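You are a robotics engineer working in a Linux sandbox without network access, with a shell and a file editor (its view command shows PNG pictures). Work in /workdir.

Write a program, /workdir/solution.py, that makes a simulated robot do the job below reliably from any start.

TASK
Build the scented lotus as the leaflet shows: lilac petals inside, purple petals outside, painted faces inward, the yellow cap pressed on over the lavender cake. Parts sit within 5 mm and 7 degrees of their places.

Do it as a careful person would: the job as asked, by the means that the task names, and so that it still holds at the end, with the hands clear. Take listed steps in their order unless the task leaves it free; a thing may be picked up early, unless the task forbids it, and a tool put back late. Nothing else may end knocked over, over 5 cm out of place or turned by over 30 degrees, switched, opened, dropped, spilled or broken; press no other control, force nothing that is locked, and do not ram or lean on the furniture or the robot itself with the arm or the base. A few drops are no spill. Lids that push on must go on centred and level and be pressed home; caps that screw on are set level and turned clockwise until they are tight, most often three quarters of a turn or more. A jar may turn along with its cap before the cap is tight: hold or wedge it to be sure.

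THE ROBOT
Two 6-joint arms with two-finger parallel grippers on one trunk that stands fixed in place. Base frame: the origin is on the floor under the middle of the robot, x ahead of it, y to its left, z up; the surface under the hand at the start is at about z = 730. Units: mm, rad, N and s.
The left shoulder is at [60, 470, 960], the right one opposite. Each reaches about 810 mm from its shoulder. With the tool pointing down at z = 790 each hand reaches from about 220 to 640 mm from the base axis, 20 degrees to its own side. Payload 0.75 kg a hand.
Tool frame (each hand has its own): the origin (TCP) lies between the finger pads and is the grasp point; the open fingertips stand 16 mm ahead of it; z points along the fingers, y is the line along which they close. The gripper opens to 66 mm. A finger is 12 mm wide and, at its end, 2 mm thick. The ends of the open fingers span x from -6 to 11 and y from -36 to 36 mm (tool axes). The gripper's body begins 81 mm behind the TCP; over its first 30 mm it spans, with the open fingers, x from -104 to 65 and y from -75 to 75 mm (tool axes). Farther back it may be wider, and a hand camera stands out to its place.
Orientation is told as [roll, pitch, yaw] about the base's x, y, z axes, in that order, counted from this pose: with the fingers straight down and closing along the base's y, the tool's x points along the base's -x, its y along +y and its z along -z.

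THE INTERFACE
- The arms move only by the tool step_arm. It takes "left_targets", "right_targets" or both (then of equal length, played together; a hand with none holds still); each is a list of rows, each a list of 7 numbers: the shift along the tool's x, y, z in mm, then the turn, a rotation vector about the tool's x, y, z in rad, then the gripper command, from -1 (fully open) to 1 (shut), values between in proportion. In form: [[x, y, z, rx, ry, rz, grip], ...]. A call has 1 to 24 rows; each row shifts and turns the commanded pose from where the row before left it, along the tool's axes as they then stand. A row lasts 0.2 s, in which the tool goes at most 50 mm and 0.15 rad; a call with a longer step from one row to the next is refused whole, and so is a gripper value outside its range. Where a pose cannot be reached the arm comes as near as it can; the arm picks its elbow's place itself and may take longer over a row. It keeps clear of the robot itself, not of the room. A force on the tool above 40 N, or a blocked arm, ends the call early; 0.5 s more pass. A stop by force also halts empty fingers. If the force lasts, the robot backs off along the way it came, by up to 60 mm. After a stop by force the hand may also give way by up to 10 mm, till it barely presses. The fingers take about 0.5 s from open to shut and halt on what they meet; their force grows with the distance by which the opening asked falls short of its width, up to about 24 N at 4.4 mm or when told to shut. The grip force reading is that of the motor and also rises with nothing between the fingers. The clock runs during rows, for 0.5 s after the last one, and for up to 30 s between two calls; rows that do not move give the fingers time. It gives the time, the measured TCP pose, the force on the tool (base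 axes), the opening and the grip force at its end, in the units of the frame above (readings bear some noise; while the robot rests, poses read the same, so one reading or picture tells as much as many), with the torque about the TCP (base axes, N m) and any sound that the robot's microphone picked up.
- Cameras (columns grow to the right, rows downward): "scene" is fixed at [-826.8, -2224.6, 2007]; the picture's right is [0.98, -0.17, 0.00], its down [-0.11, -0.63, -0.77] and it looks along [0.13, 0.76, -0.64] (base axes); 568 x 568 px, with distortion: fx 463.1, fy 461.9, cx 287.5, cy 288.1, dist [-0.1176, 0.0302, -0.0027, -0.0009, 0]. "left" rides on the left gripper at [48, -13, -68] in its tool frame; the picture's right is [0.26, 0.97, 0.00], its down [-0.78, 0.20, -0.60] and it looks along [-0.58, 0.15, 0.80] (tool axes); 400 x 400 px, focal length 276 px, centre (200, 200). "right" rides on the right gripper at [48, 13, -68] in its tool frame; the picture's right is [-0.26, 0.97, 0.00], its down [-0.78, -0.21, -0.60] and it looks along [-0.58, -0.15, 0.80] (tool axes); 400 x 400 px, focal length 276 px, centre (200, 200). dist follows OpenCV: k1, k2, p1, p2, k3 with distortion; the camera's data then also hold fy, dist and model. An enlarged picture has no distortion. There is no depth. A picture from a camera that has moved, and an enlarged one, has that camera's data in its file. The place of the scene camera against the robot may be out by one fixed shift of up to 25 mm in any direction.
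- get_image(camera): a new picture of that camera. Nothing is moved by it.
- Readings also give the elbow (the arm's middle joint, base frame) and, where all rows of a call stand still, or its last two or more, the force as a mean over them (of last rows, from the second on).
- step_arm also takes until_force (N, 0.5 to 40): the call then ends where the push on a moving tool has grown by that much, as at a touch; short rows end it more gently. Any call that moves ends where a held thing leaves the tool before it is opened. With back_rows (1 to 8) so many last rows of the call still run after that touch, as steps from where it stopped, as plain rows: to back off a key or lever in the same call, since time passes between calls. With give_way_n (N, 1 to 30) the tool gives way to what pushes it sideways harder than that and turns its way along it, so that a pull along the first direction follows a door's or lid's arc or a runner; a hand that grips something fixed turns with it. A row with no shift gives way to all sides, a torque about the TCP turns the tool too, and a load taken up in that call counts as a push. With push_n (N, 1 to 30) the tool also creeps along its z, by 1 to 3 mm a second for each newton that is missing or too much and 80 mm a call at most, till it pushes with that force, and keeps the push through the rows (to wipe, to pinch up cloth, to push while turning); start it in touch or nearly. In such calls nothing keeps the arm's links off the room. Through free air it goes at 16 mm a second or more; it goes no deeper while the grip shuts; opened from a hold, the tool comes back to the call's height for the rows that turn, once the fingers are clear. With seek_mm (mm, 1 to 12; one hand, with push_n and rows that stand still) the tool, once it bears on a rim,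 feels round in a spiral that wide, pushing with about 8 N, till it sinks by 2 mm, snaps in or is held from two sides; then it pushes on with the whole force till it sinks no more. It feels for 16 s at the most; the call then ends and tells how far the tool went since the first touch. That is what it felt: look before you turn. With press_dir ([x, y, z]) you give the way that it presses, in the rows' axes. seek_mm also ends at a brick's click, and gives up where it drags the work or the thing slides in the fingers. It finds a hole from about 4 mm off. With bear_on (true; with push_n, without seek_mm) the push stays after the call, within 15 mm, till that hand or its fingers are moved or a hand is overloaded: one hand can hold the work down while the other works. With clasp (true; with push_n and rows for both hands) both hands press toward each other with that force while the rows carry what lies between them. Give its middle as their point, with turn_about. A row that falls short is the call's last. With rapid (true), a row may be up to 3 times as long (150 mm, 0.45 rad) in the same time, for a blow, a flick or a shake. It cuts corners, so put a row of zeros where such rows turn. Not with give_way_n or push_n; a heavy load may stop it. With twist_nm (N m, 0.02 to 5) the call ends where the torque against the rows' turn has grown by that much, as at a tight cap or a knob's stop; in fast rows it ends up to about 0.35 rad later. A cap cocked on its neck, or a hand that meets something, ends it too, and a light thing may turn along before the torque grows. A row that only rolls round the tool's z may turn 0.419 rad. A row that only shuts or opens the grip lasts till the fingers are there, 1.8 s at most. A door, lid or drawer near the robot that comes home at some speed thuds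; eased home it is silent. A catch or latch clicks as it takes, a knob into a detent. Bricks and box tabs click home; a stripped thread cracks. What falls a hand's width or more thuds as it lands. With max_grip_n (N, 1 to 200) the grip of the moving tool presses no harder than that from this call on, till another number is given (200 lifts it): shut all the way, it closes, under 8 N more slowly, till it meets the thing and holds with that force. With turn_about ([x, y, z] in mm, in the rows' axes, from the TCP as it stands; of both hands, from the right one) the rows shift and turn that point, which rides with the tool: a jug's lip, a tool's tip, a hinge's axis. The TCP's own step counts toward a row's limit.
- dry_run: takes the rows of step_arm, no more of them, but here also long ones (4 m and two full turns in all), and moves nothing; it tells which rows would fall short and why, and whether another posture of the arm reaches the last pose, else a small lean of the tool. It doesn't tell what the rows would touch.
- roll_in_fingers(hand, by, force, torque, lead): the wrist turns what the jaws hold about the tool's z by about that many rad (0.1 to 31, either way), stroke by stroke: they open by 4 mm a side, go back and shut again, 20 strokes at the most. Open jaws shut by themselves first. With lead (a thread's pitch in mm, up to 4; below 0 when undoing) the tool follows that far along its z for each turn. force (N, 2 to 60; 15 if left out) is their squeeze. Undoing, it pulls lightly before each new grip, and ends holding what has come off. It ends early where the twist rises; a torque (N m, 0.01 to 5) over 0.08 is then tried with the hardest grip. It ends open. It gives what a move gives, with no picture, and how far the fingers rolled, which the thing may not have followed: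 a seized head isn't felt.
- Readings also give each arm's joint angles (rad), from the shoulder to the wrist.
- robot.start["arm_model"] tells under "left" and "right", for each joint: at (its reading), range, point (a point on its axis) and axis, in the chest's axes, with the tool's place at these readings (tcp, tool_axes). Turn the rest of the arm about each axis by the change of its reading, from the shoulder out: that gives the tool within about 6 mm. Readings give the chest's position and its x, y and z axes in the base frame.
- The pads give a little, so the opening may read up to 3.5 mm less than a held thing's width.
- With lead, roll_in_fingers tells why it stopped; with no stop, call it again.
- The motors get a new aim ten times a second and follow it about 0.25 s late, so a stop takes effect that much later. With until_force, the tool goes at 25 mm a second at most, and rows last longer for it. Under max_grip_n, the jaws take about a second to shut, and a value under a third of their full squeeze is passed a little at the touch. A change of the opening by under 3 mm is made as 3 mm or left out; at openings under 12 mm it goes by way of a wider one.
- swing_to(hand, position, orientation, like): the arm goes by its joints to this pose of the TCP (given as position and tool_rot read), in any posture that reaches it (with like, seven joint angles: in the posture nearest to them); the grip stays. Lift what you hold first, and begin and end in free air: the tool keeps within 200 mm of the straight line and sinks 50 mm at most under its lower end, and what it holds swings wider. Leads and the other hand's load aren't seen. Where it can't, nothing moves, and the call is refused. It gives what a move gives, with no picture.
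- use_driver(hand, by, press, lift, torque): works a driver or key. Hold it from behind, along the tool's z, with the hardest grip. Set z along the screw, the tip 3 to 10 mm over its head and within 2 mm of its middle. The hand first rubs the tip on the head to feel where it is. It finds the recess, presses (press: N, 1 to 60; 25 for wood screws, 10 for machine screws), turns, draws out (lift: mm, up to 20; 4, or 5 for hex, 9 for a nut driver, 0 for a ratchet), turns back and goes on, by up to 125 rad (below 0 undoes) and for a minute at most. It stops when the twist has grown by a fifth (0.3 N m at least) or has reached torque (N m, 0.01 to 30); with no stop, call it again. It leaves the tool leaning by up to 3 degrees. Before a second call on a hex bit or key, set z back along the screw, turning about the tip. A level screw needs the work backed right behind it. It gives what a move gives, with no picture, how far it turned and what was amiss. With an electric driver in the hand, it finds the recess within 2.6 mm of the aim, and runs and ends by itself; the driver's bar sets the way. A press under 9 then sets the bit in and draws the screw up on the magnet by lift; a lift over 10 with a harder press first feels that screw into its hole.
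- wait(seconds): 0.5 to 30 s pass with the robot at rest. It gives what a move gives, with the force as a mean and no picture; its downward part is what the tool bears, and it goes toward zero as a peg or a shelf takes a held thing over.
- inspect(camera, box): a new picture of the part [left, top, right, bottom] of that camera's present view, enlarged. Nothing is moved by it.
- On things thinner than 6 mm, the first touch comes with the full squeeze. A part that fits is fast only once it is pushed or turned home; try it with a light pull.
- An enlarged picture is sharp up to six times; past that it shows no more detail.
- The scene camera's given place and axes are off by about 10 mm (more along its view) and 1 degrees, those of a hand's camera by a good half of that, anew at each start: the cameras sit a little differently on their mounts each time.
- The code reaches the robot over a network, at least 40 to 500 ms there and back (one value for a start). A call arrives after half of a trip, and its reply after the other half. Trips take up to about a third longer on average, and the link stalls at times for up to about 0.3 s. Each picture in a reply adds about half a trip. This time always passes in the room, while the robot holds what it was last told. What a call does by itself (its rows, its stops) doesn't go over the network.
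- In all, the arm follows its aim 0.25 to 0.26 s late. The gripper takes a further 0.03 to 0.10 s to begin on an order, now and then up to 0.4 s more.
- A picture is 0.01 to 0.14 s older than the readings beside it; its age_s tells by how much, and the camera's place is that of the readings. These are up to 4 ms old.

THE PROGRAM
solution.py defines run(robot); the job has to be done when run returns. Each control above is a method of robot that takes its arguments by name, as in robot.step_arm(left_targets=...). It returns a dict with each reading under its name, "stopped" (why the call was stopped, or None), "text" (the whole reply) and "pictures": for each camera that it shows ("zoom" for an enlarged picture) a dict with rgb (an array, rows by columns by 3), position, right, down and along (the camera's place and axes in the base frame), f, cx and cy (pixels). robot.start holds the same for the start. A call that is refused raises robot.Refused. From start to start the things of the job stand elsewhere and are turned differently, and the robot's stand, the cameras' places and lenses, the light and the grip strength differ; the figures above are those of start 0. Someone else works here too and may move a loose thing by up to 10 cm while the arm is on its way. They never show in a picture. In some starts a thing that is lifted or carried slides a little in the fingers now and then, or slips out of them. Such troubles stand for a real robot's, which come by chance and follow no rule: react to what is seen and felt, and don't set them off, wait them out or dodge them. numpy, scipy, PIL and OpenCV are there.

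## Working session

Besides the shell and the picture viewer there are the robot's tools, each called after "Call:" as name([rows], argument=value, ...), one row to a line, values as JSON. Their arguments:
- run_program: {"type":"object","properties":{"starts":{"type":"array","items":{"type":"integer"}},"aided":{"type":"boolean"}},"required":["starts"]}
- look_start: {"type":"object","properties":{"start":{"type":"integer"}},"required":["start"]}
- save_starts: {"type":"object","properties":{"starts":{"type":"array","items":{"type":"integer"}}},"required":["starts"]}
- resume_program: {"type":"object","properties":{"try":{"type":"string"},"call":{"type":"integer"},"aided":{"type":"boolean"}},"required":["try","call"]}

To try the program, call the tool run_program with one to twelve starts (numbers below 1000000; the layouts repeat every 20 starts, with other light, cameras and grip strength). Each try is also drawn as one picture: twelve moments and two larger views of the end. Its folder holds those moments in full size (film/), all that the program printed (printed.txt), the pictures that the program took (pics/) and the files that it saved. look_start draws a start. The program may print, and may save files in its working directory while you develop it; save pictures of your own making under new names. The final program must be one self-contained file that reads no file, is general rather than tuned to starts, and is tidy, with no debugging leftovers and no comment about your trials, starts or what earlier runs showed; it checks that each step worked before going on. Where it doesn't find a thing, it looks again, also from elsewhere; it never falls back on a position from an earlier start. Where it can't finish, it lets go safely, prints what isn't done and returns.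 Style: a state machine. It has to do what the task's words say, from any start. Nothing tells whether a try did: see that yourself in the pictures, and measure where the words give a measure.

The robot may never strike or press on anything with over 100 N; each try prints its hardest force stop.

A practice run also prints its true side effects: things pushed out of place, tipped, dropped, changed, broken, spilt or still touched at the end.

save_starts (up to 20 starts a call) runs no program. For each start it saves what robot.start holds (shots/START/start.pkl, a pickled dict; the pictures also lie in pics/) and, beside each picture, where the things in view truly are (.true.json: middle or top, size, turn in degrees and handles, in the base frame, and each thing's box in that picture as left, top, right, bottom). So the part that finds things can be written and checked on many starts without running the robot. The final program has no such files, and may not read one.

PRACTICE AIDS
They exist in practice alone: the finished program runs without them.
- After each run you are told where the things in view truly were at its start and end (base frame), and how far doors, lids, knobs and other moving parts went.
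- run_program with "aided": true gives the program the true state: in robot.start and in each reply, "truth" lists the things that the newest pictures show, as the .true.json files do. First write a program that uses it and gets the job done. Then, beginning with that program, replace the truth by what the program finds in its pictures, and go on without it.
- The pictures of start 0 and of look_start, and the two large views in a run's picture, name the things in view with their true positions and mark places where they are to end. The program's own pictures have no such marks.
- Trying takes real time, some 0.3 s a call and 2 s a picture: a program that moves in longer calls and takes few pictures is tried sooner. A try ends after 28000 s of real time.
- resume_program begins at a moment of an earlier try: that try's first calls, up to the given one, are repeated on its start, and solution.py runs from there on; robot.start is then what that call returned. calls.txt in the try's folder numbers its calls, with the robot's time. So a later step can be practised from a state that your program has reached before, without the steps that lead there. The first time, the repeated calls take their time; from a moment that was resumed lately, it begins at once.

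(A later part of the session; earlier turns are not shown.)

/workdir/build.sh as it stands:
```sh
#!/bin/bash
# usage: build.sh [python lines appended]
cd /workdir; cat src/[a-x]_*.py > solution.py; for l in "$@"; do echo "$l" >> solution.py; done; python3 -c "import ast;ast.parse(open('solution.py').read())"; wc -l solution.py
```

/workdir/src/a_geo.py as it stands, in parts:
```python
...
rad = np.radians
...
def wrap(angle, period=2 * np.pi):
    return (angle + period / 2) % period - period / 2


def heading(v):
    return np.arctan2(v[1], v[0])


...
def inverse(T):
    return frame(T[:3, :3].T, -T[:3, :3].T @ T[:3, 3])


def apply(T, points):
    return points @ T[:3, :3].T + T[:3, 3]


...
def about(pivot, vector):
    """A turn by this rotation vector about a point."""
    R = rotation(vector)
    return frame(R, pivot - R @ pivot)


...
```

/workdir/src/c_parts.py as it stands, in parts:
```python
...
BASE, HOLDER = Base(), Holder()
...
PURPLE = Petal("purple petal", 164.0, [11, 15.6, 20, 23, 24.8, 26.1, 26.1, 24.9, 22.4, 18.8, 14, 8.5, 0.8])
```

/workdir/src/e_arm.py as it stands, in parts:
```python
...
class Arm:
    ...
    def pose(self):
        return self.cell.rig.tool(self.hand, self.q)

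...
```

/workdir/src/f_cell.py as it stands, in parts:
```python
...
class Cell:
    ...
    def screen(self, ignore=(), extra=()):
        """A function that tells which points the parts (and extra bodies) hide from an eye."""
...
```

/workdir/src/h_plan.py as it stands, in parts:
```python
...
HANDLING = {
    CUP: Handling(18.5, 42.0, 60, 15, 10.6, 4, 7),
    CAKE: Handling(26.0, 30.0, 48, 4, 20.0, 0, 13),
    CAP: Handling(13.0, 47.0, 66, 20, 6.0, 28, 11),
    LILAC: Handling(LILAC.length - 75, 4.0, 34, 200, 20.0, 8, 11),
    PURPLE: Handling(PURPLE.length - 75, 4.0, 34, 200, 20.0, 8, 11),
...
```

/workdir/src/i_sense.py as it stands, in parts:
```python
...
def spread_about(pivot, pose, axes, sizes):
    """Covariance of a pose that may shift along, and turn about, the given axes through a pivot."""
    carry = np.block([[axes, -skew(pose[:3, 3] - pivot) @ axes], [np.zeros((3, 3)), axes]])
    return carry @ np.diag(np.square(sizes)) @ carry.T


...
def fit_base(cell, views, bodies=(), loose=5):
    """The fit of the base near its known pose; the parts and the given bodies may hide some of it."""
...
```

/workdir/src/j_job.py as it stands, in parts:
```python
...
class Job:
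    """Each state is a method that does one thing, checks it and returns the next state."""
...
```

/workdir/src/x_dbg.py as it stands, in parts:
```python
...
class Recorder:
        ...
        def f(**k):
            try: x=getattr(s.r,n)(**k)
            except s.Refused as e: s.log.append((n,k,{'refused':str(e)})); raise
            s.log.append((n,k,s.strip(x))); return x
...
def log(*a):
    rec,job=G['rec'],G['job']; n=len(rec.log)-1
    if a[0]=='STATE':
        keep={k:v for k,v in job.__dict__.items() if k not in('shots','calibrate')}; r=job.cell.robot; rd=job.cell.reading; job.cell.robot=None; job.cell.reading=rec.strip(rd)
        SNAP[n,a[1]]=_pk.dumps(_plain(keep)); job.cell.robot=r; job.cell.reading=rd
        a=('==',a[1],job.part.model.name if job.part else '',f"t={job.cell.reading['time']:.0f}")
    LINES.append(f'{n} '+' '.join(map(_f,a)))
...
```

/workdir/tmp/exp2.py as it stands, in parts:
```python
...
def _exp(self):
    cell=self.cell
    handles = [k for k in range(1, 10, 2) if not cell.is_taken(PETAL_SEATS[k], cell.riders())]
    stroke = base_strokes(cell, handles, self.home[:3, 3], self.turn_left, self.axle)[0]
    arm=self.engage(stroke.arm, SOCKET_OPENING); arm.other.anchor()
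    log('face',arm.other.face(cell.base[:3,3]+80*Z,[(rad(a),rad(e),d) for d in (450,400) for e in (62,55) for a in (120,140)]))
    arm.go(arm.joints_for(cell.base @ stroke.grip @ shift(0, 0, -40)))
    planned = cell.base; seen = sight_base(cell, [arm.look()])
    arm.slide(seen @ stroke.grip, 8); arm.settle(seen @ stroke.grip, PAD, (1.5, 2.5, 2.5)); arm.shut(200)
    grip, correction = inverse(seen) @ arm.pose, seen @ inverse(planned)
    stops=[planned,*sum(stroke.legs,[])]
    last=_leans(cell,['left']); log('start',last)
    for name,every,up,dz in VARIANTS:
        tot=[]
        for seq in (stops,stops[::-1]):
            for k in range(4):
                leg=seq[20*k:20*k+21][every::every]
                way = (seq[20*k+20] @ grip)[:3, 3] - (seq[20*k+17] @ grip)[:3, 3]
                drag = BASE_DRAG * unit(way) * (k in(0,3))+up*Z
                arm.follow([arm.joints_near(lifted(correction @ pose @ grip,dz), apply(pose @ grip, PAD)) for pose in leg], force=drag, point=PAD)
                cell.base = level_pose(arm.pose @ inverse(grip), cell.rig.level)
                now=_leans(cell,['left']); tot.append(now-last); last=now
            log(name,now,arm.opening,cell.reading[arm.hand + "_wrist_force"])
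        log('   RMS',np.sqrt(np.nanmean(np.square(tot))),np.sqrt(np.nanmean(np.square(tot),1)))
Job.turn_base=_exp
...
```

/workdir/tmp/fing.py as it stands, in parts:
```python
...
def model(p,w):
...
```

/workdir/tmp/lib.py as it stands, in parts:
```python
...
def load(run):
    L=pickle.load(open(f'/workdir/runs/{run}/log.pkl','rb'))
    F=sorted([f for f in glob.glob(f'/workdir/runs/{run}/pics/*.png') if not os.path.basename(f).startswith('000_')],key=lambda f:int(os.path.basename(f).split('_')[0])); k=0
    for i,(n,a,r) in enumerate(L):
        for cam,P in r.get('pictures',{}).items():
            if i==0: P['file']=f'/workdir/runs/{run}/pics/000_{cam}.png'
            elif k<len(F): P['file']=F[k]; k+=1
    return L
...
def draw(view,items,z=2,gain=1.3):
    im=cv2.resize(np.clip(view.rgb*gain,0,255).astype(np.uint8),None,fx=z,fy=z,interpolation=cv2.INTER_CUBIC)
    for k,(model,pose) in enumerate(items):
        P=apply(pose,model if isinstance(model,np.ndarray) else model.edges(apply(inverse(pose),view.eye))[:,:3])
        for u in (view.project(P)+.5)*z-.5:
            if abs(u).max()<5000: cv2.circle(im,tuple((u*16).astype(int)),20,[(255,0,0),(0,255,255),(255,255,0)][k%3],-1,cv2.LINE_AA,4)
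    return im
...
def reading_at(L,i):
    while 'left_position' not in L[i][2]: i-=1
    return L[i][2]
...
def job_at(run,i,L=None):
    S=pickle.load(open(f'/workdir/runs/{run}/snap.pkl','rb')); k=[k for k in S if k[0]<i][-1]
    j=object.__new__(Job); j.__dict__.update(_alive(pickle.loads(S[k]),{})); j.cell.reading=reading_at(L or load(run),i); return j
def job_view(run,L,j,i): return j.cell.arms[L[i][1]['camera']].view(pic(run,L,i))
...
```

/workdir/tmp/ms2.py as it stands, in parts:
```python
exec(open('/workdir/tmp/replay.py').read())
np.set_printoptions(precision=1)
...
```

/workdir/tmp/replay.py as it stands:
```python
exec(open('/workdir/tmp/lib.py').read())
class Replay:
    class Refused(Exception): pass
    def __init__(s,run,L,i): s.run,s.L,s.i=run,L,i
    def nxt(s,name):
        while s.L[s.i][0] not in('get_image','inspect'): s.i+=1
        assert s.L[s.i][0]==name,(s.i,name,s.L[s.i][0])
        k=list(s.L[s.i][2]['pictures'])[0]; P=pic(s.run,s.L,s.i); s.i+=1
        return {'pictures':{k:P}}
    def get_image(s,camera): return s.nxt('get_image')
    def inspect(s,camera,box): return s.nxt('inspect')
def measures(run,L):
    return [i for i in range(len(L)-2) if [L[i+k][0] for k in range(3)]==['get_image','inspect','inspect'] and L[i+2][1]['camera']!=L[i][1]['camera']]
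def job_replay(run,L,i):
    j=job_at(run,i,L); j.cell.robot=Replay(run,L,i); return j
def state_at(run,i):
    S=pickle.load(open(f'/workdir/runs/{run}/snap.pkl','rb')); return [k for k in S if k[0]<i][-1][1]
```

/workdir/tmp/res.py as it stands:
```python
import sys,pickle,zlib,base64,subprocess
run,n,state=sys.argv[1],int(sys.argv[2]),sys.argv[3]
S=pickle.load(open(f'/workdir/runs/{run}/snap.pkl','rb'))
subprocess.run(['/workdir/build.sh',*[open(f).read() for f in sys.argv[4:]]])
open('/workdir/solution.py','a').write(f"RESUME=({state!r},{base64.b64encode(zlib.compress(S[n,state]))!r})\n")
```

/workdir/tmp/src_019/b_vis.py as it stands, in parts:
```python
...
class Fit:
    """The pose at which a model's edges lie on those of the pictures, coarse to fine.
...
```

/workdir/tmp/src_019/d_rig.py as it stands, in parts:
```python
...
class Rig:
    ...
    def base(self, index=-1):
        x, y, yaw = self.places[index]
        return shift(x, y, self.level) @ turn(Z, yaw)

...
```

Call:
resume_program(try="029_start159", call=619, aided=true)

```text
start 159: the program ran to its end; ended at 1505 s after 106 calls; force stops 0; side effects: lotus base is still touched; picture: runs/031_start159/film.png
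truly, at the start (base frame, mm): scent cup middle [517.0, 263.0, 752.0], turned -179.0 degrees; lilac petal middle [308.0, 255.0, 810.0], turned -90.0 degrees; lilac petal middle [368.0, 292.0, 810.0], turned -90.0 degrees; lilac petal middle [428.0, 329.0, 810.0], turned -90.0 degrees; lilac petal middle [488.0, 366.0, 810.0], turned -90.0 degrees; lilac petal middle [548.0, 403.0, 810.0], turned -90.0 degrees; purple petal middle [301.0, -195.0, 825.0], turned -90.0 degrees; purple petal middle [361.0, -232.0, 825.0], turned -90.0 degrees; purple petal middle [421.0, -269.0, 825.0], turned -90.0 degrees; purple petal middle [481.0, -306.0, 825.0], turned -90.0 degrees; purple petal middle [541.0, -343.0, 825.0], turned -90.0 degrees; flower heart cap middle [563.0, -192.0, 754.0], turned -102.0 degrees; lotus base middle [465.0, 30.0, 764.0], turned -90.0 degrees; grey craft board middle [430.0, 30.0, 744.0], turned -90.0 degrees
truly, at the end (base frame, mm): scent cup middle [456.0, 28.0, 776.0], turned -29.0 degrees; lilac petal middle [474.0, 80.0, 833.0], turned -18.0 degrees; lilac petal middle [412.0, 61.0, 833.0], turned 54.0 degrees; lilac petal middle [412.0, -4.0, 833.0], turned 126.0 degrees; lilac petal middle [473.0, -24.0, 833.0], turned -162.0 degrees; lilac petal middle [511.0, 28.0, 833.0], turned -90.0 degrees; purple petal middle [421.0, 136.0, 836.0], turned 18.0 degrees; purple petal middle [548.0, 96.0, 836.0], turned -54.0 degrees; purple petal middle [548.0, -39.0, 836.0], turned -126.0 degrees; purple petal middle [421.0, -80.0, 836.0], turned 162.0 degrees; purple petal middle [538.0, -342.0, 825.0], turned -90.0 degrees; flower heart cap middle [456.0, 28.0, 798.0], turned 177.0 degrees; grey craft board middle [431.0, 31.0, 744.0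], turned -90.0 degrees; lotus base middle [456.0, 28.0, 764.0], turned -162.0 degrees; scented lotus leaflet middle [747.0, 10.0, 863.0], turned -84.0 degrees
last: 106    RMS 0.77 [0.9 0.6 0.6 0.4 0.7 0.5 0.6 1.4] built 12
```

```bash
cd /workdir && cut -c1-250 runs/031_start159/trace.txt
```

```text
0 == _exp purple petal t=1349
4 face [-0.2  0.4  0.9]
6 base 0.69 372 [-0.4  0.6 -1.3  0.   0.2  0.1]
10 start [-1.1  5.   nan -1.1 -3.3]
18 fast5 [ 0.3  5.3  nan  0.4 -3. ] 30.00 [-11.4, -16.1, 1.8]
26 fast5 [ 1.1  2.5  nan  0.4 -0.4] 30.00 [-15.2, -15.6, 2.9]
26    RMS 1.67 [0.4 1.  0.5 0.6 0.8 3.2 2.7 1.4]
34 lift [ 0.7  0.8  nan -0.8 -2.7] 30.00 [-9.1, -12.9, -2.6]
42 lift [ 4.  -0.4  nan -0.2 -1.1] 30.00 [-12.1, -14.4, -1.3]
42    RMS 1.36 [0.5 1.  1.5 1.  0.6 1.8 1.8 1.8]
50 lift fast [ 3.1 -0.7  nan -0.2 -2.2] 30.00 [-9.9, -14.2, -3.5]
58 lift fast [ 4.7  0.3  nan -0.5 -0.3] 30.00 [-12.3, -14.8, -2.3]
58    RMS 1.03 [0.7 0.1 1.  0.5 0.3 1.5 2.  0.5]
66 down [ 5.2 -0.2  nan -0.9  0.6] 30.00 [-12.5, -19.7, 8.8]
74 down [ 3.2  1.3  nan -0.5  0.9] 30.00 [-16.4, -11.6, 7.1]
74    RMS 0.82 [0.5 0.5 0.5 0.5 0.5 1.  1.3 1.2]
82 fast10 [ 0.4 -0.3  nan -0.2 -0.8] 30.00 [-10.4, -15.0, 1.8]
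90 fast10 [1.5 0.1 nan 0.2 0.7] 29.60 [-14.1, -14.8, 1.9]
90    RMS 1.53 [1.5 0.8 1.4 0.7 0.6 2.1 2.6 1.2]
98 mid [ 0.8  0.9  nan -1.  -1. ] 29.60 [-10.1, -15.1, -0.4]
106 mid [1.7 0.6 nan 0.8 0.6] 29.60 [-15.8, -14.2, 3.1]
106    RMS 0.77 [0.9 0.6 0.6 0.4 0.7 0.5 0.6 1.4]
```

View /workdir/tmp/m.png

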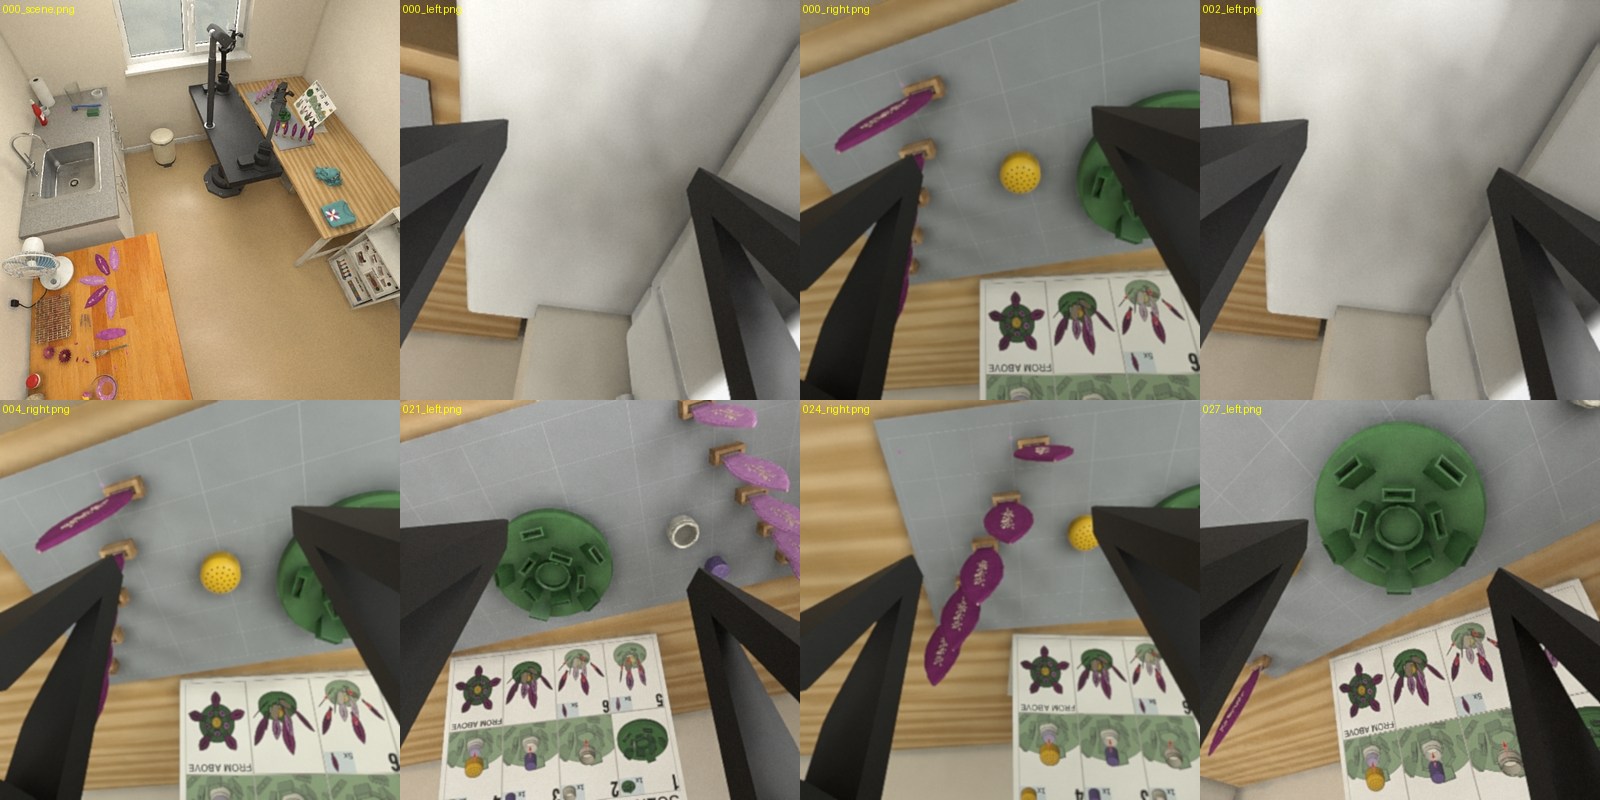

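```bash
cd /workdir && python3 - <<'E'
import pickle,glob,numpy as np,os
np.set_printoptions(precision=1,suppress=True,linewidth=200)
S={}
for d in glob.glob('runs/0[012]*'):
    if not os.path.exists(d+'/log.pkl') or d[5:8] in('027','028'): continue
    try: r=pickle.load(open(d+'/log.pkl','rb'))[0][2]
    except Exception: continue
    if r.get('time',9)<1 and 'left_position' in r: S[int(d.split('start')[1])]=r
for d in glob.glob('shots/*/start.pkl'): S[int(d.split('/')[1])]=pickle.load(open(d,'rb'))
for h in('left','right'):
    P=np.array([r[h+'_position'] for r in S.values()]); print(h,len(P),P.min(0),P.max(0),np.abs([r[h+'_tool_rot'] for r in S.values()]).max(0))
for s in sorted(S,key=lambda s:(s%20,s)):
    r=S[s]
    if r['left_position'][1]>400 or r['right_position'][1]<-400 or min(r['left_position'][2],r['right_position'][2])<950: print(s,s%20,np.round(r['left_position']),np.round(r['right_position']))
E
```

```text
left 65 [198.7 131.1 986.9] [ 479.1  700.6 1097.2] [0. 0. 0.]
right 65 [ 276.4 -657.9  958.9] [ 409.8    4.1 1087.1] [0. 0. 0.]
162 2 [ 199.  701. 1097.] [350. -47. 960.]
131 11 [ 303.  185. 1078.] [ 371. -658. 1036.]
157 17 [ 383.  463. 1065.] [353. -15. 960.]
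```

```bash
cd /workdir && sed -i "s/^VARIANTS=.*/VARIANTS=[('down5',2,-5,0),('mid',2,0,0),('down10',2,-10,0),('down5 f4',4,-5,0),('down5 slow',1,-5,0),('f4',4,0,0)]*2/; s/log(name,now,arm.opening,cell.reading\[arm.hand + \"_wrist_force\"\])/pass/; s/log('   RMS',/log(name,now,arm.opening,/" tmp/exp2.py && python3 tmp/res.py 029_start159 619 turn_base tmp/exp2.py
```

```text
2392 solution.py
```

Call:
resume_program(try="029_start159", call=619, aided=true)

```text
start 159: the program ran to its end; ended at 1686 s after 202 calls; force stops 0; side effects: lotus base is still touched; lotus inner1 is still touched; lotus inner2 is still touched; picture: runs/032_start159/film.png
truly, at the start (base frame, mm): scent cup middle [517.0, 263.0, 752.0], turned -179.0 degrees; lilac petal middle [308.0, 255.0, 810.0], turned -90.0 degrees; lilac petal middle [368.0, 292.0, 810.0], turned -90.0 degrees; lilac petal middle [428.0, 329.0, 810.0], turned -90.0 degrees; lilac petal middle [488.0, 366.0, 810.0], turned -90.0 degrees; lilac petal middle [548.0, 403.0, 810.0], turned -90.0 degrees; purple petal middle [301.0, -195.0, 825.0], turned -90.0 degrees; purple petal middle [361.0, -232.0, 825.0], turned -90.0 degrees; purple petal middle [421.0, -269.0, 825.0], turned -90.0 degrees; purple petal middle [481.0, -306.0, 825.0], turned -90.0 degrees; purple petal middle [541.0, -343.0, 825.0], turned -90.0 degrees; flower heart cap middle [563.0, -192.0, 754.0], turned -102.0 degrees; lotus base middle [465.0, 30.0, 764.0], turned -90.0 degrees; grey craft board middle [430.0, 30.0, 744.0], turned -90.0 degrees
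truly, at the end (base frame, mm): scent cup middle [454.0, 20.0, 776.0], turned -28.0 degrees; lilac petal middle [472.0, 72.0, 833.0], turned -19.0 degrees; lilac petal middle [412.0, 52.0, 834.0], turned 55.0 degrees; lilac petal middle [412.0, -11.0, 834.0], turned 124.0 degrees; lilac petal middle [472.0, -32.0, 833.0], turned -163.0 degrees; lilac petal middle [510.0, 20.0, 833.0], turned -91.0 degrees; purple petal middle [421.0, 128.0, 836.0], turned 17.0 degrees; purple petal middle [546.0, 88.0, 836.0], turned -53.0 degrees; purple petal middle [544.0, -51.0, 836.0], turned -129.0 degrees; purple petal middle [419.0, -87.0, 836.0], turned 161.0 degrees; purple petal middle [539.0, -342.0, 825.0], turned -90.0 degrees; flower heart cap middle [454.0, 20.0, 798.0], turned 177.0 degrees; grey craft board middle [431.0, 31.0, 744.0], turned -90.0 degrees; lotus base middle [455.0, 20.0, 764.0], turned -163.0 degrees; scented lotus leaflet middle [747.0, 10.0, 863.0], turned -84.0 degrees
last: 202 f4 [ 1.3 -1.7  nan  0.1 -4.2] 30.00 1.00 [0.4 0.8 1.1 0.4 1.  1.5 1.2 1.1] built 12
```

```bash
cd /workdir && cut -c1-250 runs/032_start159/trace.txt
```

```text
0 == _exp purple petal t=1349
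4 face [-0.2  0.4  0.9]
6 base 0.70 370 [-0.2  0.2 -1.1 -0.1  0.2  0.1]
10 start [-0.6  4.3  nan -0.5 -2.3]
26 down5 [0.9 2.6 nan 0.8 0. ] 30.00 0.89 [0.6 1.8 0.9 0.6 0.5 0.8 0.3 0.7]
42 mid [2.9 1.  nan 0.2 0.1] 30.00 0.83 [0.5 1.1 0.7 0.8 0.5 1.  0.6 1.1]
58 down10 [0.5 0.2 nan 0.4 0.2] 30.00 0.68 [0.6 0.9 0.7 0.6 0.8 0.6 0.6 0.6]
74 down5 f4 [ 0.5  0.2  nan  0.4 -0.4] 30.00 0.74 [0.6 0.7 0.5 0.7 0.3 0.5 0.9 1.2]
90 down5 slow [ 4.6  0.4  nan -1.7 -2.6] 30.00 1.47 [1.2 1.2 1.1 2.2 0.4 2.1 0.8 1.7]
106 f4 [ 4.5 -0.3  nan -0.1 -5.2] 30.00 0.99 [0.5 0.5 0.8 1.  1.6 1.3 1.1 0.5]
122 down5 [ 4.3  0.1  nan -0.7 -3.7] 30.00 0.96 [0.4 0.8 1.4 1.3 0.7 0.6 1.1 0.9]
138 mid [ 4.4  0.1  nan -0.7 -3.7] 30.00 1.05 [0.9 1.5 1.  0.9 0.8 1.4 1.  0.6]
154 down10 [ 4.3 -0.2  nan -1.2 -0.2] 30.00 0.83 [0.3 1.  0.7 0.3 1.2 1.4 0.5 0.5]
170 down5 f4 [ 4.6  0.5  nan -0.3 -0.6] 30.00 0.69 [0.4 0.8 0.2 0.9 1.  0.6 0.6 0.7]
186 down5 slow [ 1.9  3.4  nan -0.5 -4.8] 30.00 1.86 [0.6 3.4 0.4 2.7 0.8 1.3 2.1 1.4]
202 f4 [ 1.3 -1.7  nan  0.1 -4.2] 30.00 1.00 [0.4 0.8 1.1 0.4 1.  1.5 1.2 1.1]
```

```bash
cd /workdir && sed -n 60,169p src/b_vis.py; cat > tmp/l1.py <<'E'
exec(open('/workdir/tmp/replay.py').read())
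np.set_printoptions(precision=1)
TR={166:((569,25),[(455,25),(529,132),(663,88),(660,-42),(533,-83)],0),174:((570,24),[(456,24),(532,131),(664,89),(659,-46),(535,-84)],-.2),
171:((515.7,77.5),[(402,78),(478,186),(610,142),(607,10),(480,-30)],-.3),165:((468,78.5),[(354,79),(430,186),(561,145),(558,8),(433,-29)],-.3),
157:((519,128.5),[(405,129),(480,236),(613,192),(610,61),(483,21)],-.2),158:((465.5,22),[(351,23),(427,130),(558,87),(556,-46),(429,-86)],-.8),
159:((468,26),[(354,25),(428,133),(560,92),(558,-43),(434,-82)],0),162:((514.6,74),[(401,73),(475,181),(608,140),(607,8),(481,-34)],0)}
def sight_lean(cell,views,part):
    seat=cell.pose(part); guess=seat@about(10*Z,0.055*Y)
    fit=Fit(views,part.model,guess,spread_about(apply(seat,10*Z),guess,seat[:3,:3],[0.3,0.3,1,0.04,0.02,0.02]),[3,2,1.5,1,0.7,0.5],cell.screen([part],[(BASE,cell.base)]),3)
    return fit,inverse(seat)@fit.pose
for s,(m,P,yaw) in TR.items():
    run=f'029_start{s}'; L=load(run); S=pickle.load(open(f'runs/{run}/snap.pkl','rb'))
    r=[k for k in S if k[1]=='review'][0][0]; I=[i for i in range(r+1,len(L)) if L[i][0]=='inspect' and state_at(run,i)=='review']
    j=job_at(run,I[0],L); c=j.cell; V=[]
    for i in I:
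        c.reading=reading_at(L,i); vs=[job_view(run,L,j,i-1),job_view(run,L,j,i)]; f=fit_base(c,vs)
        vs[1].pose=c.base@inverse(f.pose)@vs[1].pose; V.append(vs[1])
    out=[]
    for p in c.parts[8:]:
        a=heading(c.pose(p)[:,0]); t=min(P,key=lambda t:abs(wrap(heading(np.subtract(t,m))-a)))
        true=114*wrap(heading(np.subtract(t,m))-rad(36+yaw),rad(72)); f,e=sight_lean(c,V,p); d=apply(e,p.model.middle)-p.model.middle
        out.append((round(a*57.3),f'{true:4.1f}/{d[1]:4.1f} x{d[0]:.1f} {f.match:.2f} {f.count:3d}'))
    print(s,len(V),*[f'@{a}:{x}' for a,x in sorted(out)],sep=' | ')
    if s in(166,159): cv2.imwrite(f'tmp/v{s}.png',np.hstack([draw(v,[(p.model,c.pose(p)@sight_lean(c,V,p)[1]) for p in c.parts[8:]],1.9*400/v.rgb.shape[0]) for v in V[:2]])[...,::-1])
cv2.imwrite('tmp/m.png',np.vstack([cv2.imread('tmp/v166.png'),cv2.imread('tmp/v159.png')]))
E
python3 tmp/l1.py
```

```text
    return np.hstack([points, np.tile(np.r_[along, bright, normals[0], normals[1], kind], (count, 1))])


def circle(radius, height, first, second, kind=RIDGE, bright=(0, 0), count=48):
    """An edge round the z axis; its normals are given as (outward, upward)."""
    out = np.array([direction(a) for a in (np.arange(count) + 0.5) * 2 * np.pi / count])
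    parts = [r * out + z * Z for r, z in ((radius, height), bright, first, second)]
    return np.hstack([parts[0], np.cross(Z, out), *parts[1:], np.full((count, 1), kind)])


def moved(T, edges):
    vectors = (edges[:, :15].reshape(-1, 5, 3) @ T[:3, :3].T).reshape(-1, 15)
    vectors[:, :3] += T[:3, 3]
    return np.hstack([vectors, edges[:, 15:]])


def facing(edges, eye):
    sight = unit(eye - edges[:, :3])
    first, second = (edges[:, 9:12] * sight).sum(1), (edges[:, 12:15] * sight).sum(1)
    return edges[np.where(edges[:, 15] == CREASE, np.minimum(first, second), np.maximum(first, second)) > 0.06]


def behind_box(points, eye, pose, low, high, skip=0.3):
    """Which points the box hides from the eye."""
    back = inverse(pose)
    start = apply(back, points)
    way = apply(back, eye) - start
    length = np.linalg.norm(way, axis=1)
    way = way / length[:, None] + 1e-9
    a, b = (low - start) / way, (high - start) / way
    enter, leave = np.minimum(a, b).max(1), np.maximum(a, b).min(1)
    return (enter < leave) & (leave > skip) & (enter < length)


def behind_cylinder(points, eye, radius, low, high):
    """Which points a cylinder round the z axis hides from the eye."""
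    way = eye - points
    limits = np.clip((np.array([low, high]) - points[:, 2:]) / (way[:, 2:] + 1e-9), 0, 1)
    nearest = np.clip(-(points * way)[:, :2].sum(1) / ((way[:, :2] ** 2).sum(1) + 1e-9), limits.min(1), limits.max(1))
    return (np.linalg.norm((points + nearest[:, None] * way)[:, :2], axis=1) < radius) & (np.ptp(limits, axis=1) > 0)


def image_normals(view, edges):
    """Pixels of the edge points, their tangents and normals, and which way along the normal is brighter."""
    pixels = view.project(edges[:, :3])
    tangents = (view.project(edges[:, :3] + 0.3 * edges[:, 3:6]) - pixels) / 0.3
    normals = unit(tangents)[:, ::-1] * [-1, 1]
    side = ((view.project(edges[:, :3] + 0.3 * edges[:, 6:9]) - pixels) * normals).sum(1)
    return pixels, tangents, normals, np.sign(side.round(6))


def search_edges(view, edges, reach):
    """For each edge point the five strongest steps in the picture along its normal: offsets and strengths."""
    pixels, tangents, normals, side = image_normals(view, edges)
    stride = unit(tangents) * np.clip(0.5 * np.linalg.norm(tangents, axis=1, keepdims=True), 0.7, 3)
    across = np.arange(-reach - 2, reach + 3)[None, :, None] * normals[:, None]
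    profile = sum(sample(view.channels, (pixels + k * stride)[:, None] + across) for k in (-1.5, -0.5, 0.5, 1.5)) / 4
    slope = (profile[:, 2:] - profile[:, :-2]) / 2
    strength = np.linalg.norm(slope, axis=2) * np.where(side[:, None] * slope[..., 0] < 0, 0.4, 1)
    before, here, after = strength[:, :-2], strength[:, 1:-1], strength[:, 2:]
    peak = (here > before) & (here >= after)
    offsets = np.arange(-reach, reach + 1) + peak * 0.5 * (before - after) / np.minimum(before - 2 * here + after, -1e-6)
    best = np.argsort(-here * peak, 1)[:, :5]
    return normals, np.take_along_axis(offsets, best, 1), np.take_along_axis(here * peak, best, 1)


class Fit:
    """The pose at which a model's edges lie on those of the pictures, coarse to fine.

    'info' is the inverse covariance that the pictures give, 'match' the share of edge points found."""

    def __init__(self, views, model, guess, spread, scales, hidden=None, contrast=2.0):
        self.pose, self.info, self.match, self.count = guess, np.zeros((6, 6)), 0.0, 0
        prior = np.linalg.inv(spread) if np.ndim(spread) == 2 else np.diag(np.asarray(spread, float) ** -2)
        for scale in scales:
            groups = [self._gather(view, model, scale, hidden) for view in views]
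            groups = [g for g in groups if g]
            if not groups:
                self.match = 0.0
                return
            step, pull = np.zeros(6), prior @ gap(self.pose, guess)
            for _ in range(5):
                self.info, push, found = np.zeros((6, 6)), pull.copy(), []
                for rows, offsets, strengths, sigma in groups:
                    trust = strengths ** 2 / (strengths ** 2 + contrast ** 2)
                    votes = trust * np.exp(-0.5 * ((offsets - (rows @ step)[:, None]) / sigma) ** 2)
                    total = votes.sum(1)
                    weight = total / (total + 0.15) * np.sqrt(trust.max(1))
                    self.info += rows.T @ (rows * weight[:, None]) / (4 * sigma ** 2)
                    push += rows.T @ (weight * (votes * offsets).sum(1) / (total + 1e-12)) / (4 * sigma ** 2)
                    found.append(weight)
                step = np.linalg.solve(self.info + prior, push)
            self.pose = nudge(self.pose, step)
            self.match, self.count = np.concatenate(found).mean(), sum(map(len, found))

    def _gather(self, view, model, scale, hidden):
        edges = moved(self.pose, model.edges(apply(inverse(self.pose), view.eye)))
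        usable = view.shows(edges[:, :3]) & (np.linalg.norm(np.cross(edges[:, 3:6], unit(edges[:, :3] - view.eye)), axis=1) > 0.15)
        if hidden:
            usable &= ~hidden(edges[:, :3], view.eye)
        edges = edges[usable]
        if len(edges) < 8:
            return None
        local = apply(inverse(view.pose), edges[:, :3])
        sigma = max(scale * view.f / np.median(local[:, 2]), 0.7)
        normals, offsets, strengths = search_edges(view, edges, int(2.5 * sigma + 2))
        slide = np.c_[normals, -(normals * local[:, :2]).sum(1) / local[:, 2]] * view.f / local[:, 2:] @ view.pose[:3, :3].T
        return np.c_[slide, np.cross(edges[:, :3] - self.pose[:3, 3], slide)], offsets, strengths, sigma


166 | 3 | @-108:-0.9/ 0.0 x3.5 0.71 370 | @-36:-0.7/-0.2 x4.4 0.75 287 | @36:-4.3/-4.4 x4.0 0.71 363 | @108: 5.0/ 4.6 x3.7 0.72 374 | @180: 0.0/ 0.6 x4.0 0.65 388
174 | 2 | @-180: 0.4/ 0.8 x4.7 0.61 250 | @-108: 0.5/ 0.1 x3.6 0.64 271 | @-36:-4.0/-3.9 x5.3 0.73 130 | @36:-2.3/-2.6 x4.8 0.74 221 | @108: 3.5/ 4.1 x3.3 0.74 239
171 | 2 | @-180: 0.1/ 0.8 x4.7 0.65 229 | @-108:-0.1/-0.3 x3.7 0.65 271 | @-36:-0.4/-0.5 x5.0 0.74 173 | @36:-2.6/-2.9 x5.3 0.76 225 | @108: 2.9/ 3.4 x4.1 0.73 231
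165 | 1 | @-108: 0.5/-0.4 x4.7 0.62 141 | @-36:-3.5/-4.4 x4.5 0.76  99 | @36:-0.3/-1.1 x4.1 0.78 111 | @108: 3.5/ 3.9 x3.5 0.66 138 | @180: 0.1/ 0.7 x5.8 0.70  96
157 | 3 | @-180:-0.1/-0.1 x5.5 0.64 348 | @-108:-0.6/ 0.2 x4.5 0.68 335 | @-36:-0.7/-0.1 x4.9 0.72 277 | @36:-3.5/-4.3 x5.5 0.69 365 | @108: 4.3/ 3.8 x5.8 0.68 329
158 | 2 | @-109: 0.3/ 0.1 x4.0 0.66 271 | @-37:-0.2/-0.2 x3.9 0.71 216 | @35:-0.2/-1.1 x5.0 0.74 235 | @107: 4.8/ 4.4 x4.2 0.71 234 | @179: 0.6/ 0.7 x4.8 0.69 183
159 | 2 | @-108: 1.0/-0.0 x3.7 0.63 251 | @-36:-2.9/-4.0 x3.6 0.73 223 | @36:-0.7/-1.5 x4.6 0.74 233 | @108: 5.0/ 4.5 x3.8 0.72 233 | @180: 1.0/ 0.6 x4.9 0.72 172
162 | 2 | @-108: 1.4/-0.2 x3.6 0.62 271 | @-36: 0.9/-0.8 x4.1 0.71 174 | @36:-1.5/-2.9 x4.7 0.74 227 | @108: 4.6/ 3.6 x3.6 0.69 236 | @180: 1.0/ 0.0 x5.7 0.65 234
```

View /workdir/tmp/m.png

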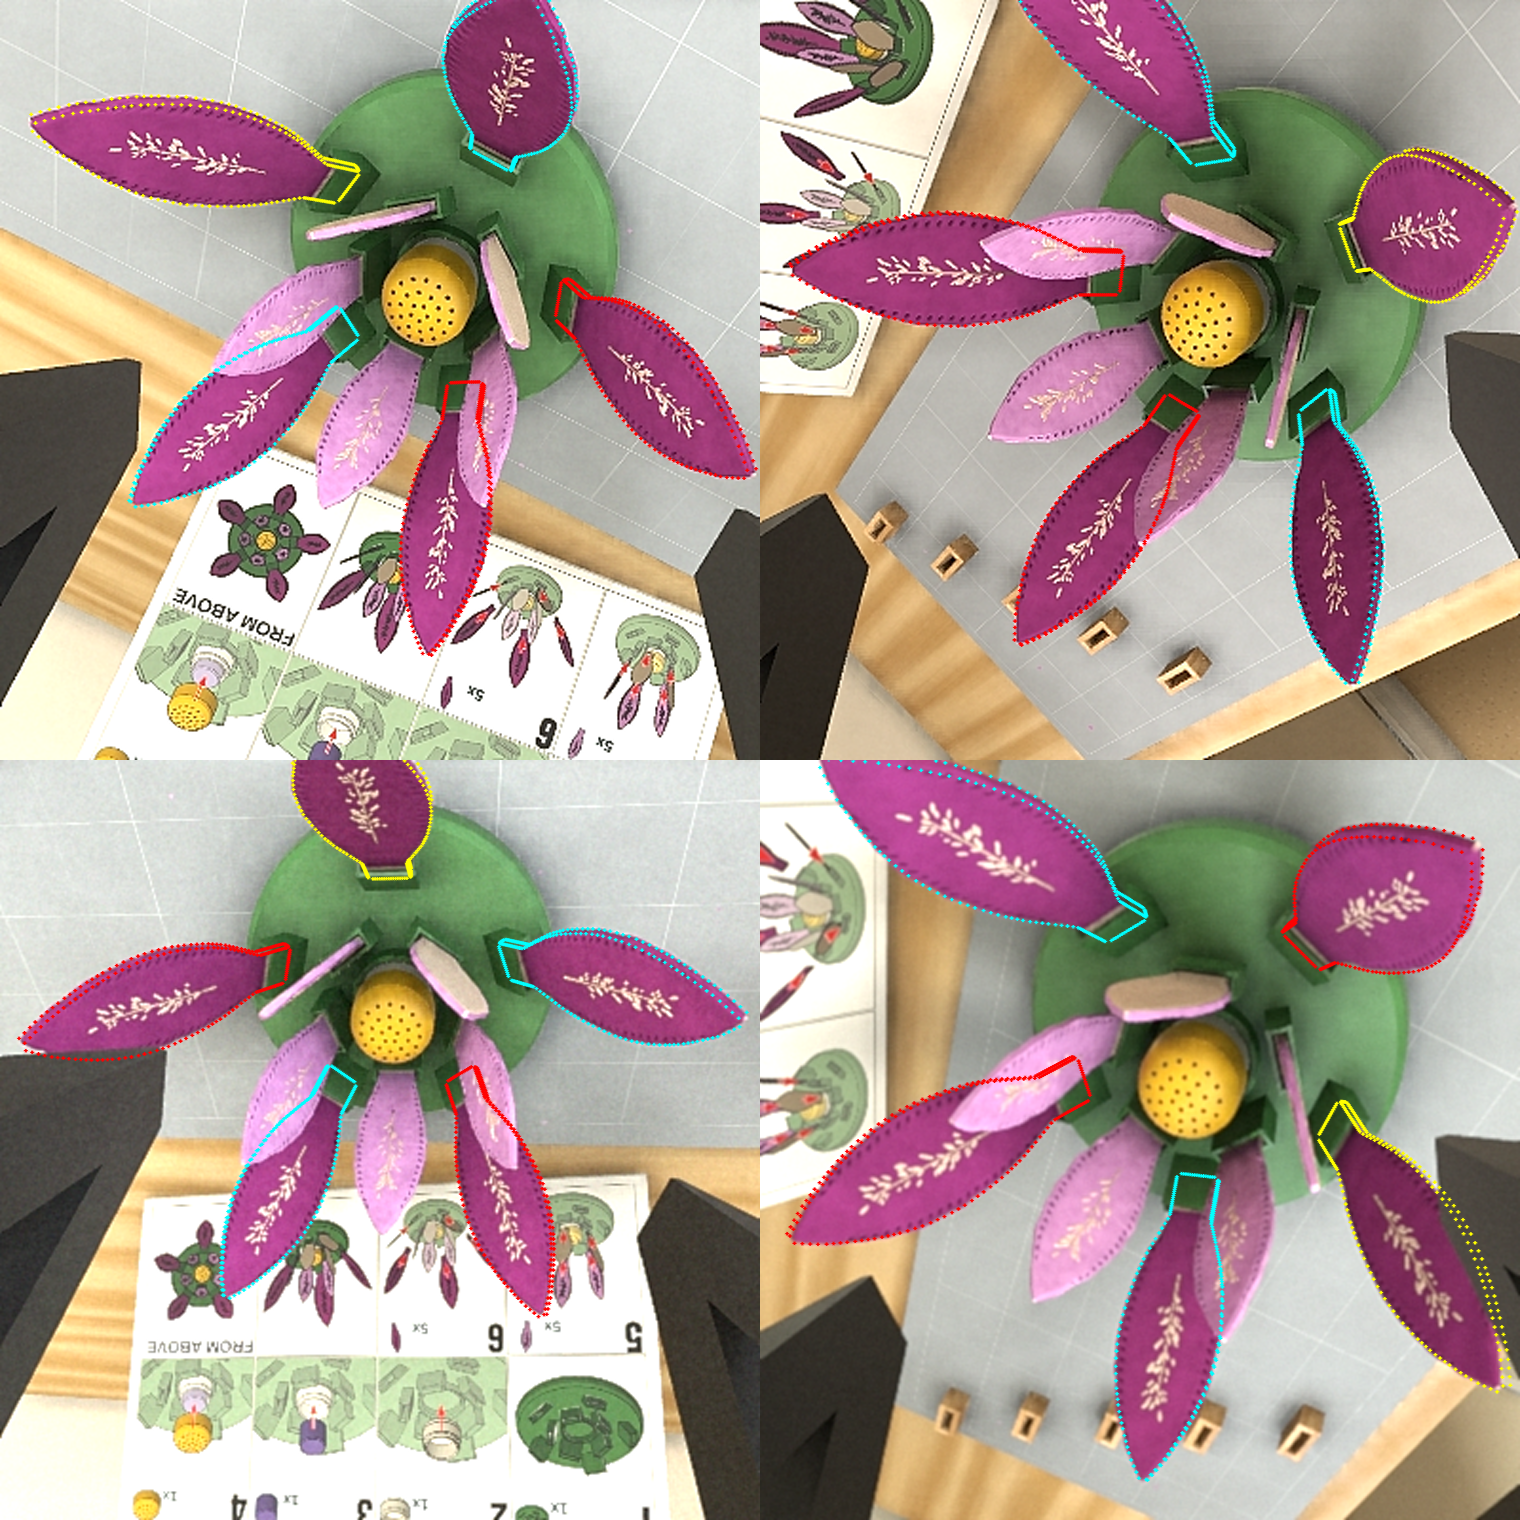

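```bash
cd /workdir && grep "== press" runs/029_start159/trace.txt | tail -1; cat > tmp/exp3.py <<'E'
HANDLING[PURPLE]=replace(HANDLING[PURPLE],push=32)
Job.review=lambda s:None
E
N=$(grep "== press" runs/029_start159/trace.txt | tail -1 | cut -d' ' -f1); python3 tmp/res.py 029_start159 $N press tmp/exp3.py; grep -h "lower -2" runs/00[5-9]*/trace.txt runs/01*/trace.txt 2>/dev/null | awk '$4>10' | awk '{print $4,$NF}' | sort | uniq -c
```

```text
659 == press purple petal t=1445
2356 solution.py
      1 12 None
      1 16 snap
```

Call:
resume_program(try="029_start159", call=659)

```text
start 159: the program ran to its end; ended at 1487 s after 23 calls; force stops 0; side effects: none; picture: runs/033_start159/film.png
truly, at the start (base frame, mm): scent cup middle [517.0, 263.0, 752.0], turned -179.0 degrees; lilac petal middle [308.0, 255.0, 810.0], turned -90.0 degrees; lilac petal middle [368.0, 292.0, 810.0], turned -90.0 degrees; lilac petal middle [428.0, 329.0, 810.0], turned -90.0 degrees; lilac petal middle [488.0, 366.0, 810.0], turned -90.0 degrees; lilac petal middle [548.0, 403.0, 810.0], turned -90.0 degrees; purple petal middle [301.0, -195.0, 825.0], turned -90.0 degrees; purple petal middle [361.0, -232.0, 825.0], turned -90.0 degrees; purple petal middle [421.0, -269.0, 825.0], turned -90.0 degrees; purple petal middle [481.0, -306.0, 825.0], turned -90.0 degrees; purple petal middle [541.0, -343.0, 825.0], turned -90.0 degrees; flower heart cap middle [563.0, -192.0, 754.0], turned -102.0 degrees; lotus base middle [465.0, 30.0, 764.0], turned -90.0 degrees; grey craft board middle [430.0, 30.0, 744.0], turned -90.0 degrees
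truly, at the end (base frame, mm): lilac petal middle [424.0, 59.0, 833.0], turned 54.0 degrees; lilac petal middle [424.0, -5.0, 833.0], turned 126.0 degrees; lilac petal middle [486.0, -25.0, 833.0], turned -162.0 degrees; lilac petal middle [523.0, 27.0, 833.0], turned -90.0 degrees; lilac petal middle [485.0, 79.0, 833.0], turned -18.0 degrees; purple petal middle [354.0, 26.0, 835.0], turned 90.0 degrees; purple petal middle [560.0, 93.0, 836.0], turned -54.0 degrees; purple petal middle [559.0, -42.0, 836.0], turned -127.0 degrees; purple petal middle [434.0, -82.0, 835.0], turned 162.0 degrees; flower heart cap middle [468.0, 27.0, 798.0], turned -110.0 degrees; lotus base middle [468.0, 27.0, 764.0], turned -90.0 degrees; grey craft board middle [431.0, 31.0, 744.0], turned -90.0 degrees; scented lotus leaflet middle [747.0, 10.0, 863.0], turned -84.0 degrees
last: 23 == <lambda> purple petal t=1486 built 13
```

```bash
cd /workdir && cut -c1-200 runs/033_start159/trace.txt
```

```text
0 == press purple petal t=1445
1 lower -2 0 [-2.2  0.7 -0.1] [ 5.7 -5.  10.2] 2.70 None
2 lower -2 4 [-2.   1.4 -0.4] [-2.  -0.  15.2] 3.00 None
3 lower -2 8 [-0.4  2.3 -0.7] [-3.4  2.2 17.5] 2.70 None
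4 lower -2 12 [-0.1  2.6 -0.7] [-4.4  3.1 20.1] 2.70 None
5 lower -2 16 [ 0.2  1.7 -1. ] [ 3.7 -2.2 21.8] 2.70 None
6 lower -2 20 [-0.8  1.9 -1. ] [-2.1  3.2 23.3] 2.70 None
7 lower -2 24 [-0.4  1.4 -1. ] [-0.2  2.9 26.8] 2.70 None
8 lower -2 28 [-0.3  1.  -1.1] [-5.3  6.8 26.4] 2.70 None
9 lower -2 32 [ 0.1  0.8 -1.2] [-4.5  4.6 32.5] 3.00 None
11 base 0.73 387 [ 1.7  2.  -1.2  0.1  0.3 -0.3]
12 base 0.67 225 [ 0.4  0.5 -0.   0.2  0.1 -0.4]
12 held 0.63 89 [ 1.5 -0.   1.5  0.   1.9  0. ]
12 held again 0.64 90 [ 1.6  0.   1.8 -0.   1.9  0. ]
12 held final 0.63 172 [-1.4 -1.3 -1.3  0.5 -0.6  0.6]
12 pressed [ 0.6  0.1 -0.5] [ 0.  -1.5 57. ]
12 == release purple petal t=1457
15 == choose purple petal t=1466
15 == check purple petal t=1466
23 base 0.60 287 [ 0.   0.2  1.2  0.1  0.1 -0.4]
23 seated purple petal 0.72 258 [-0.2  0.2 -0.3 -0.7  4.1  0.1]
23 == choose purple petal t=1486
23 == <lambda> purple petal t=1486
```

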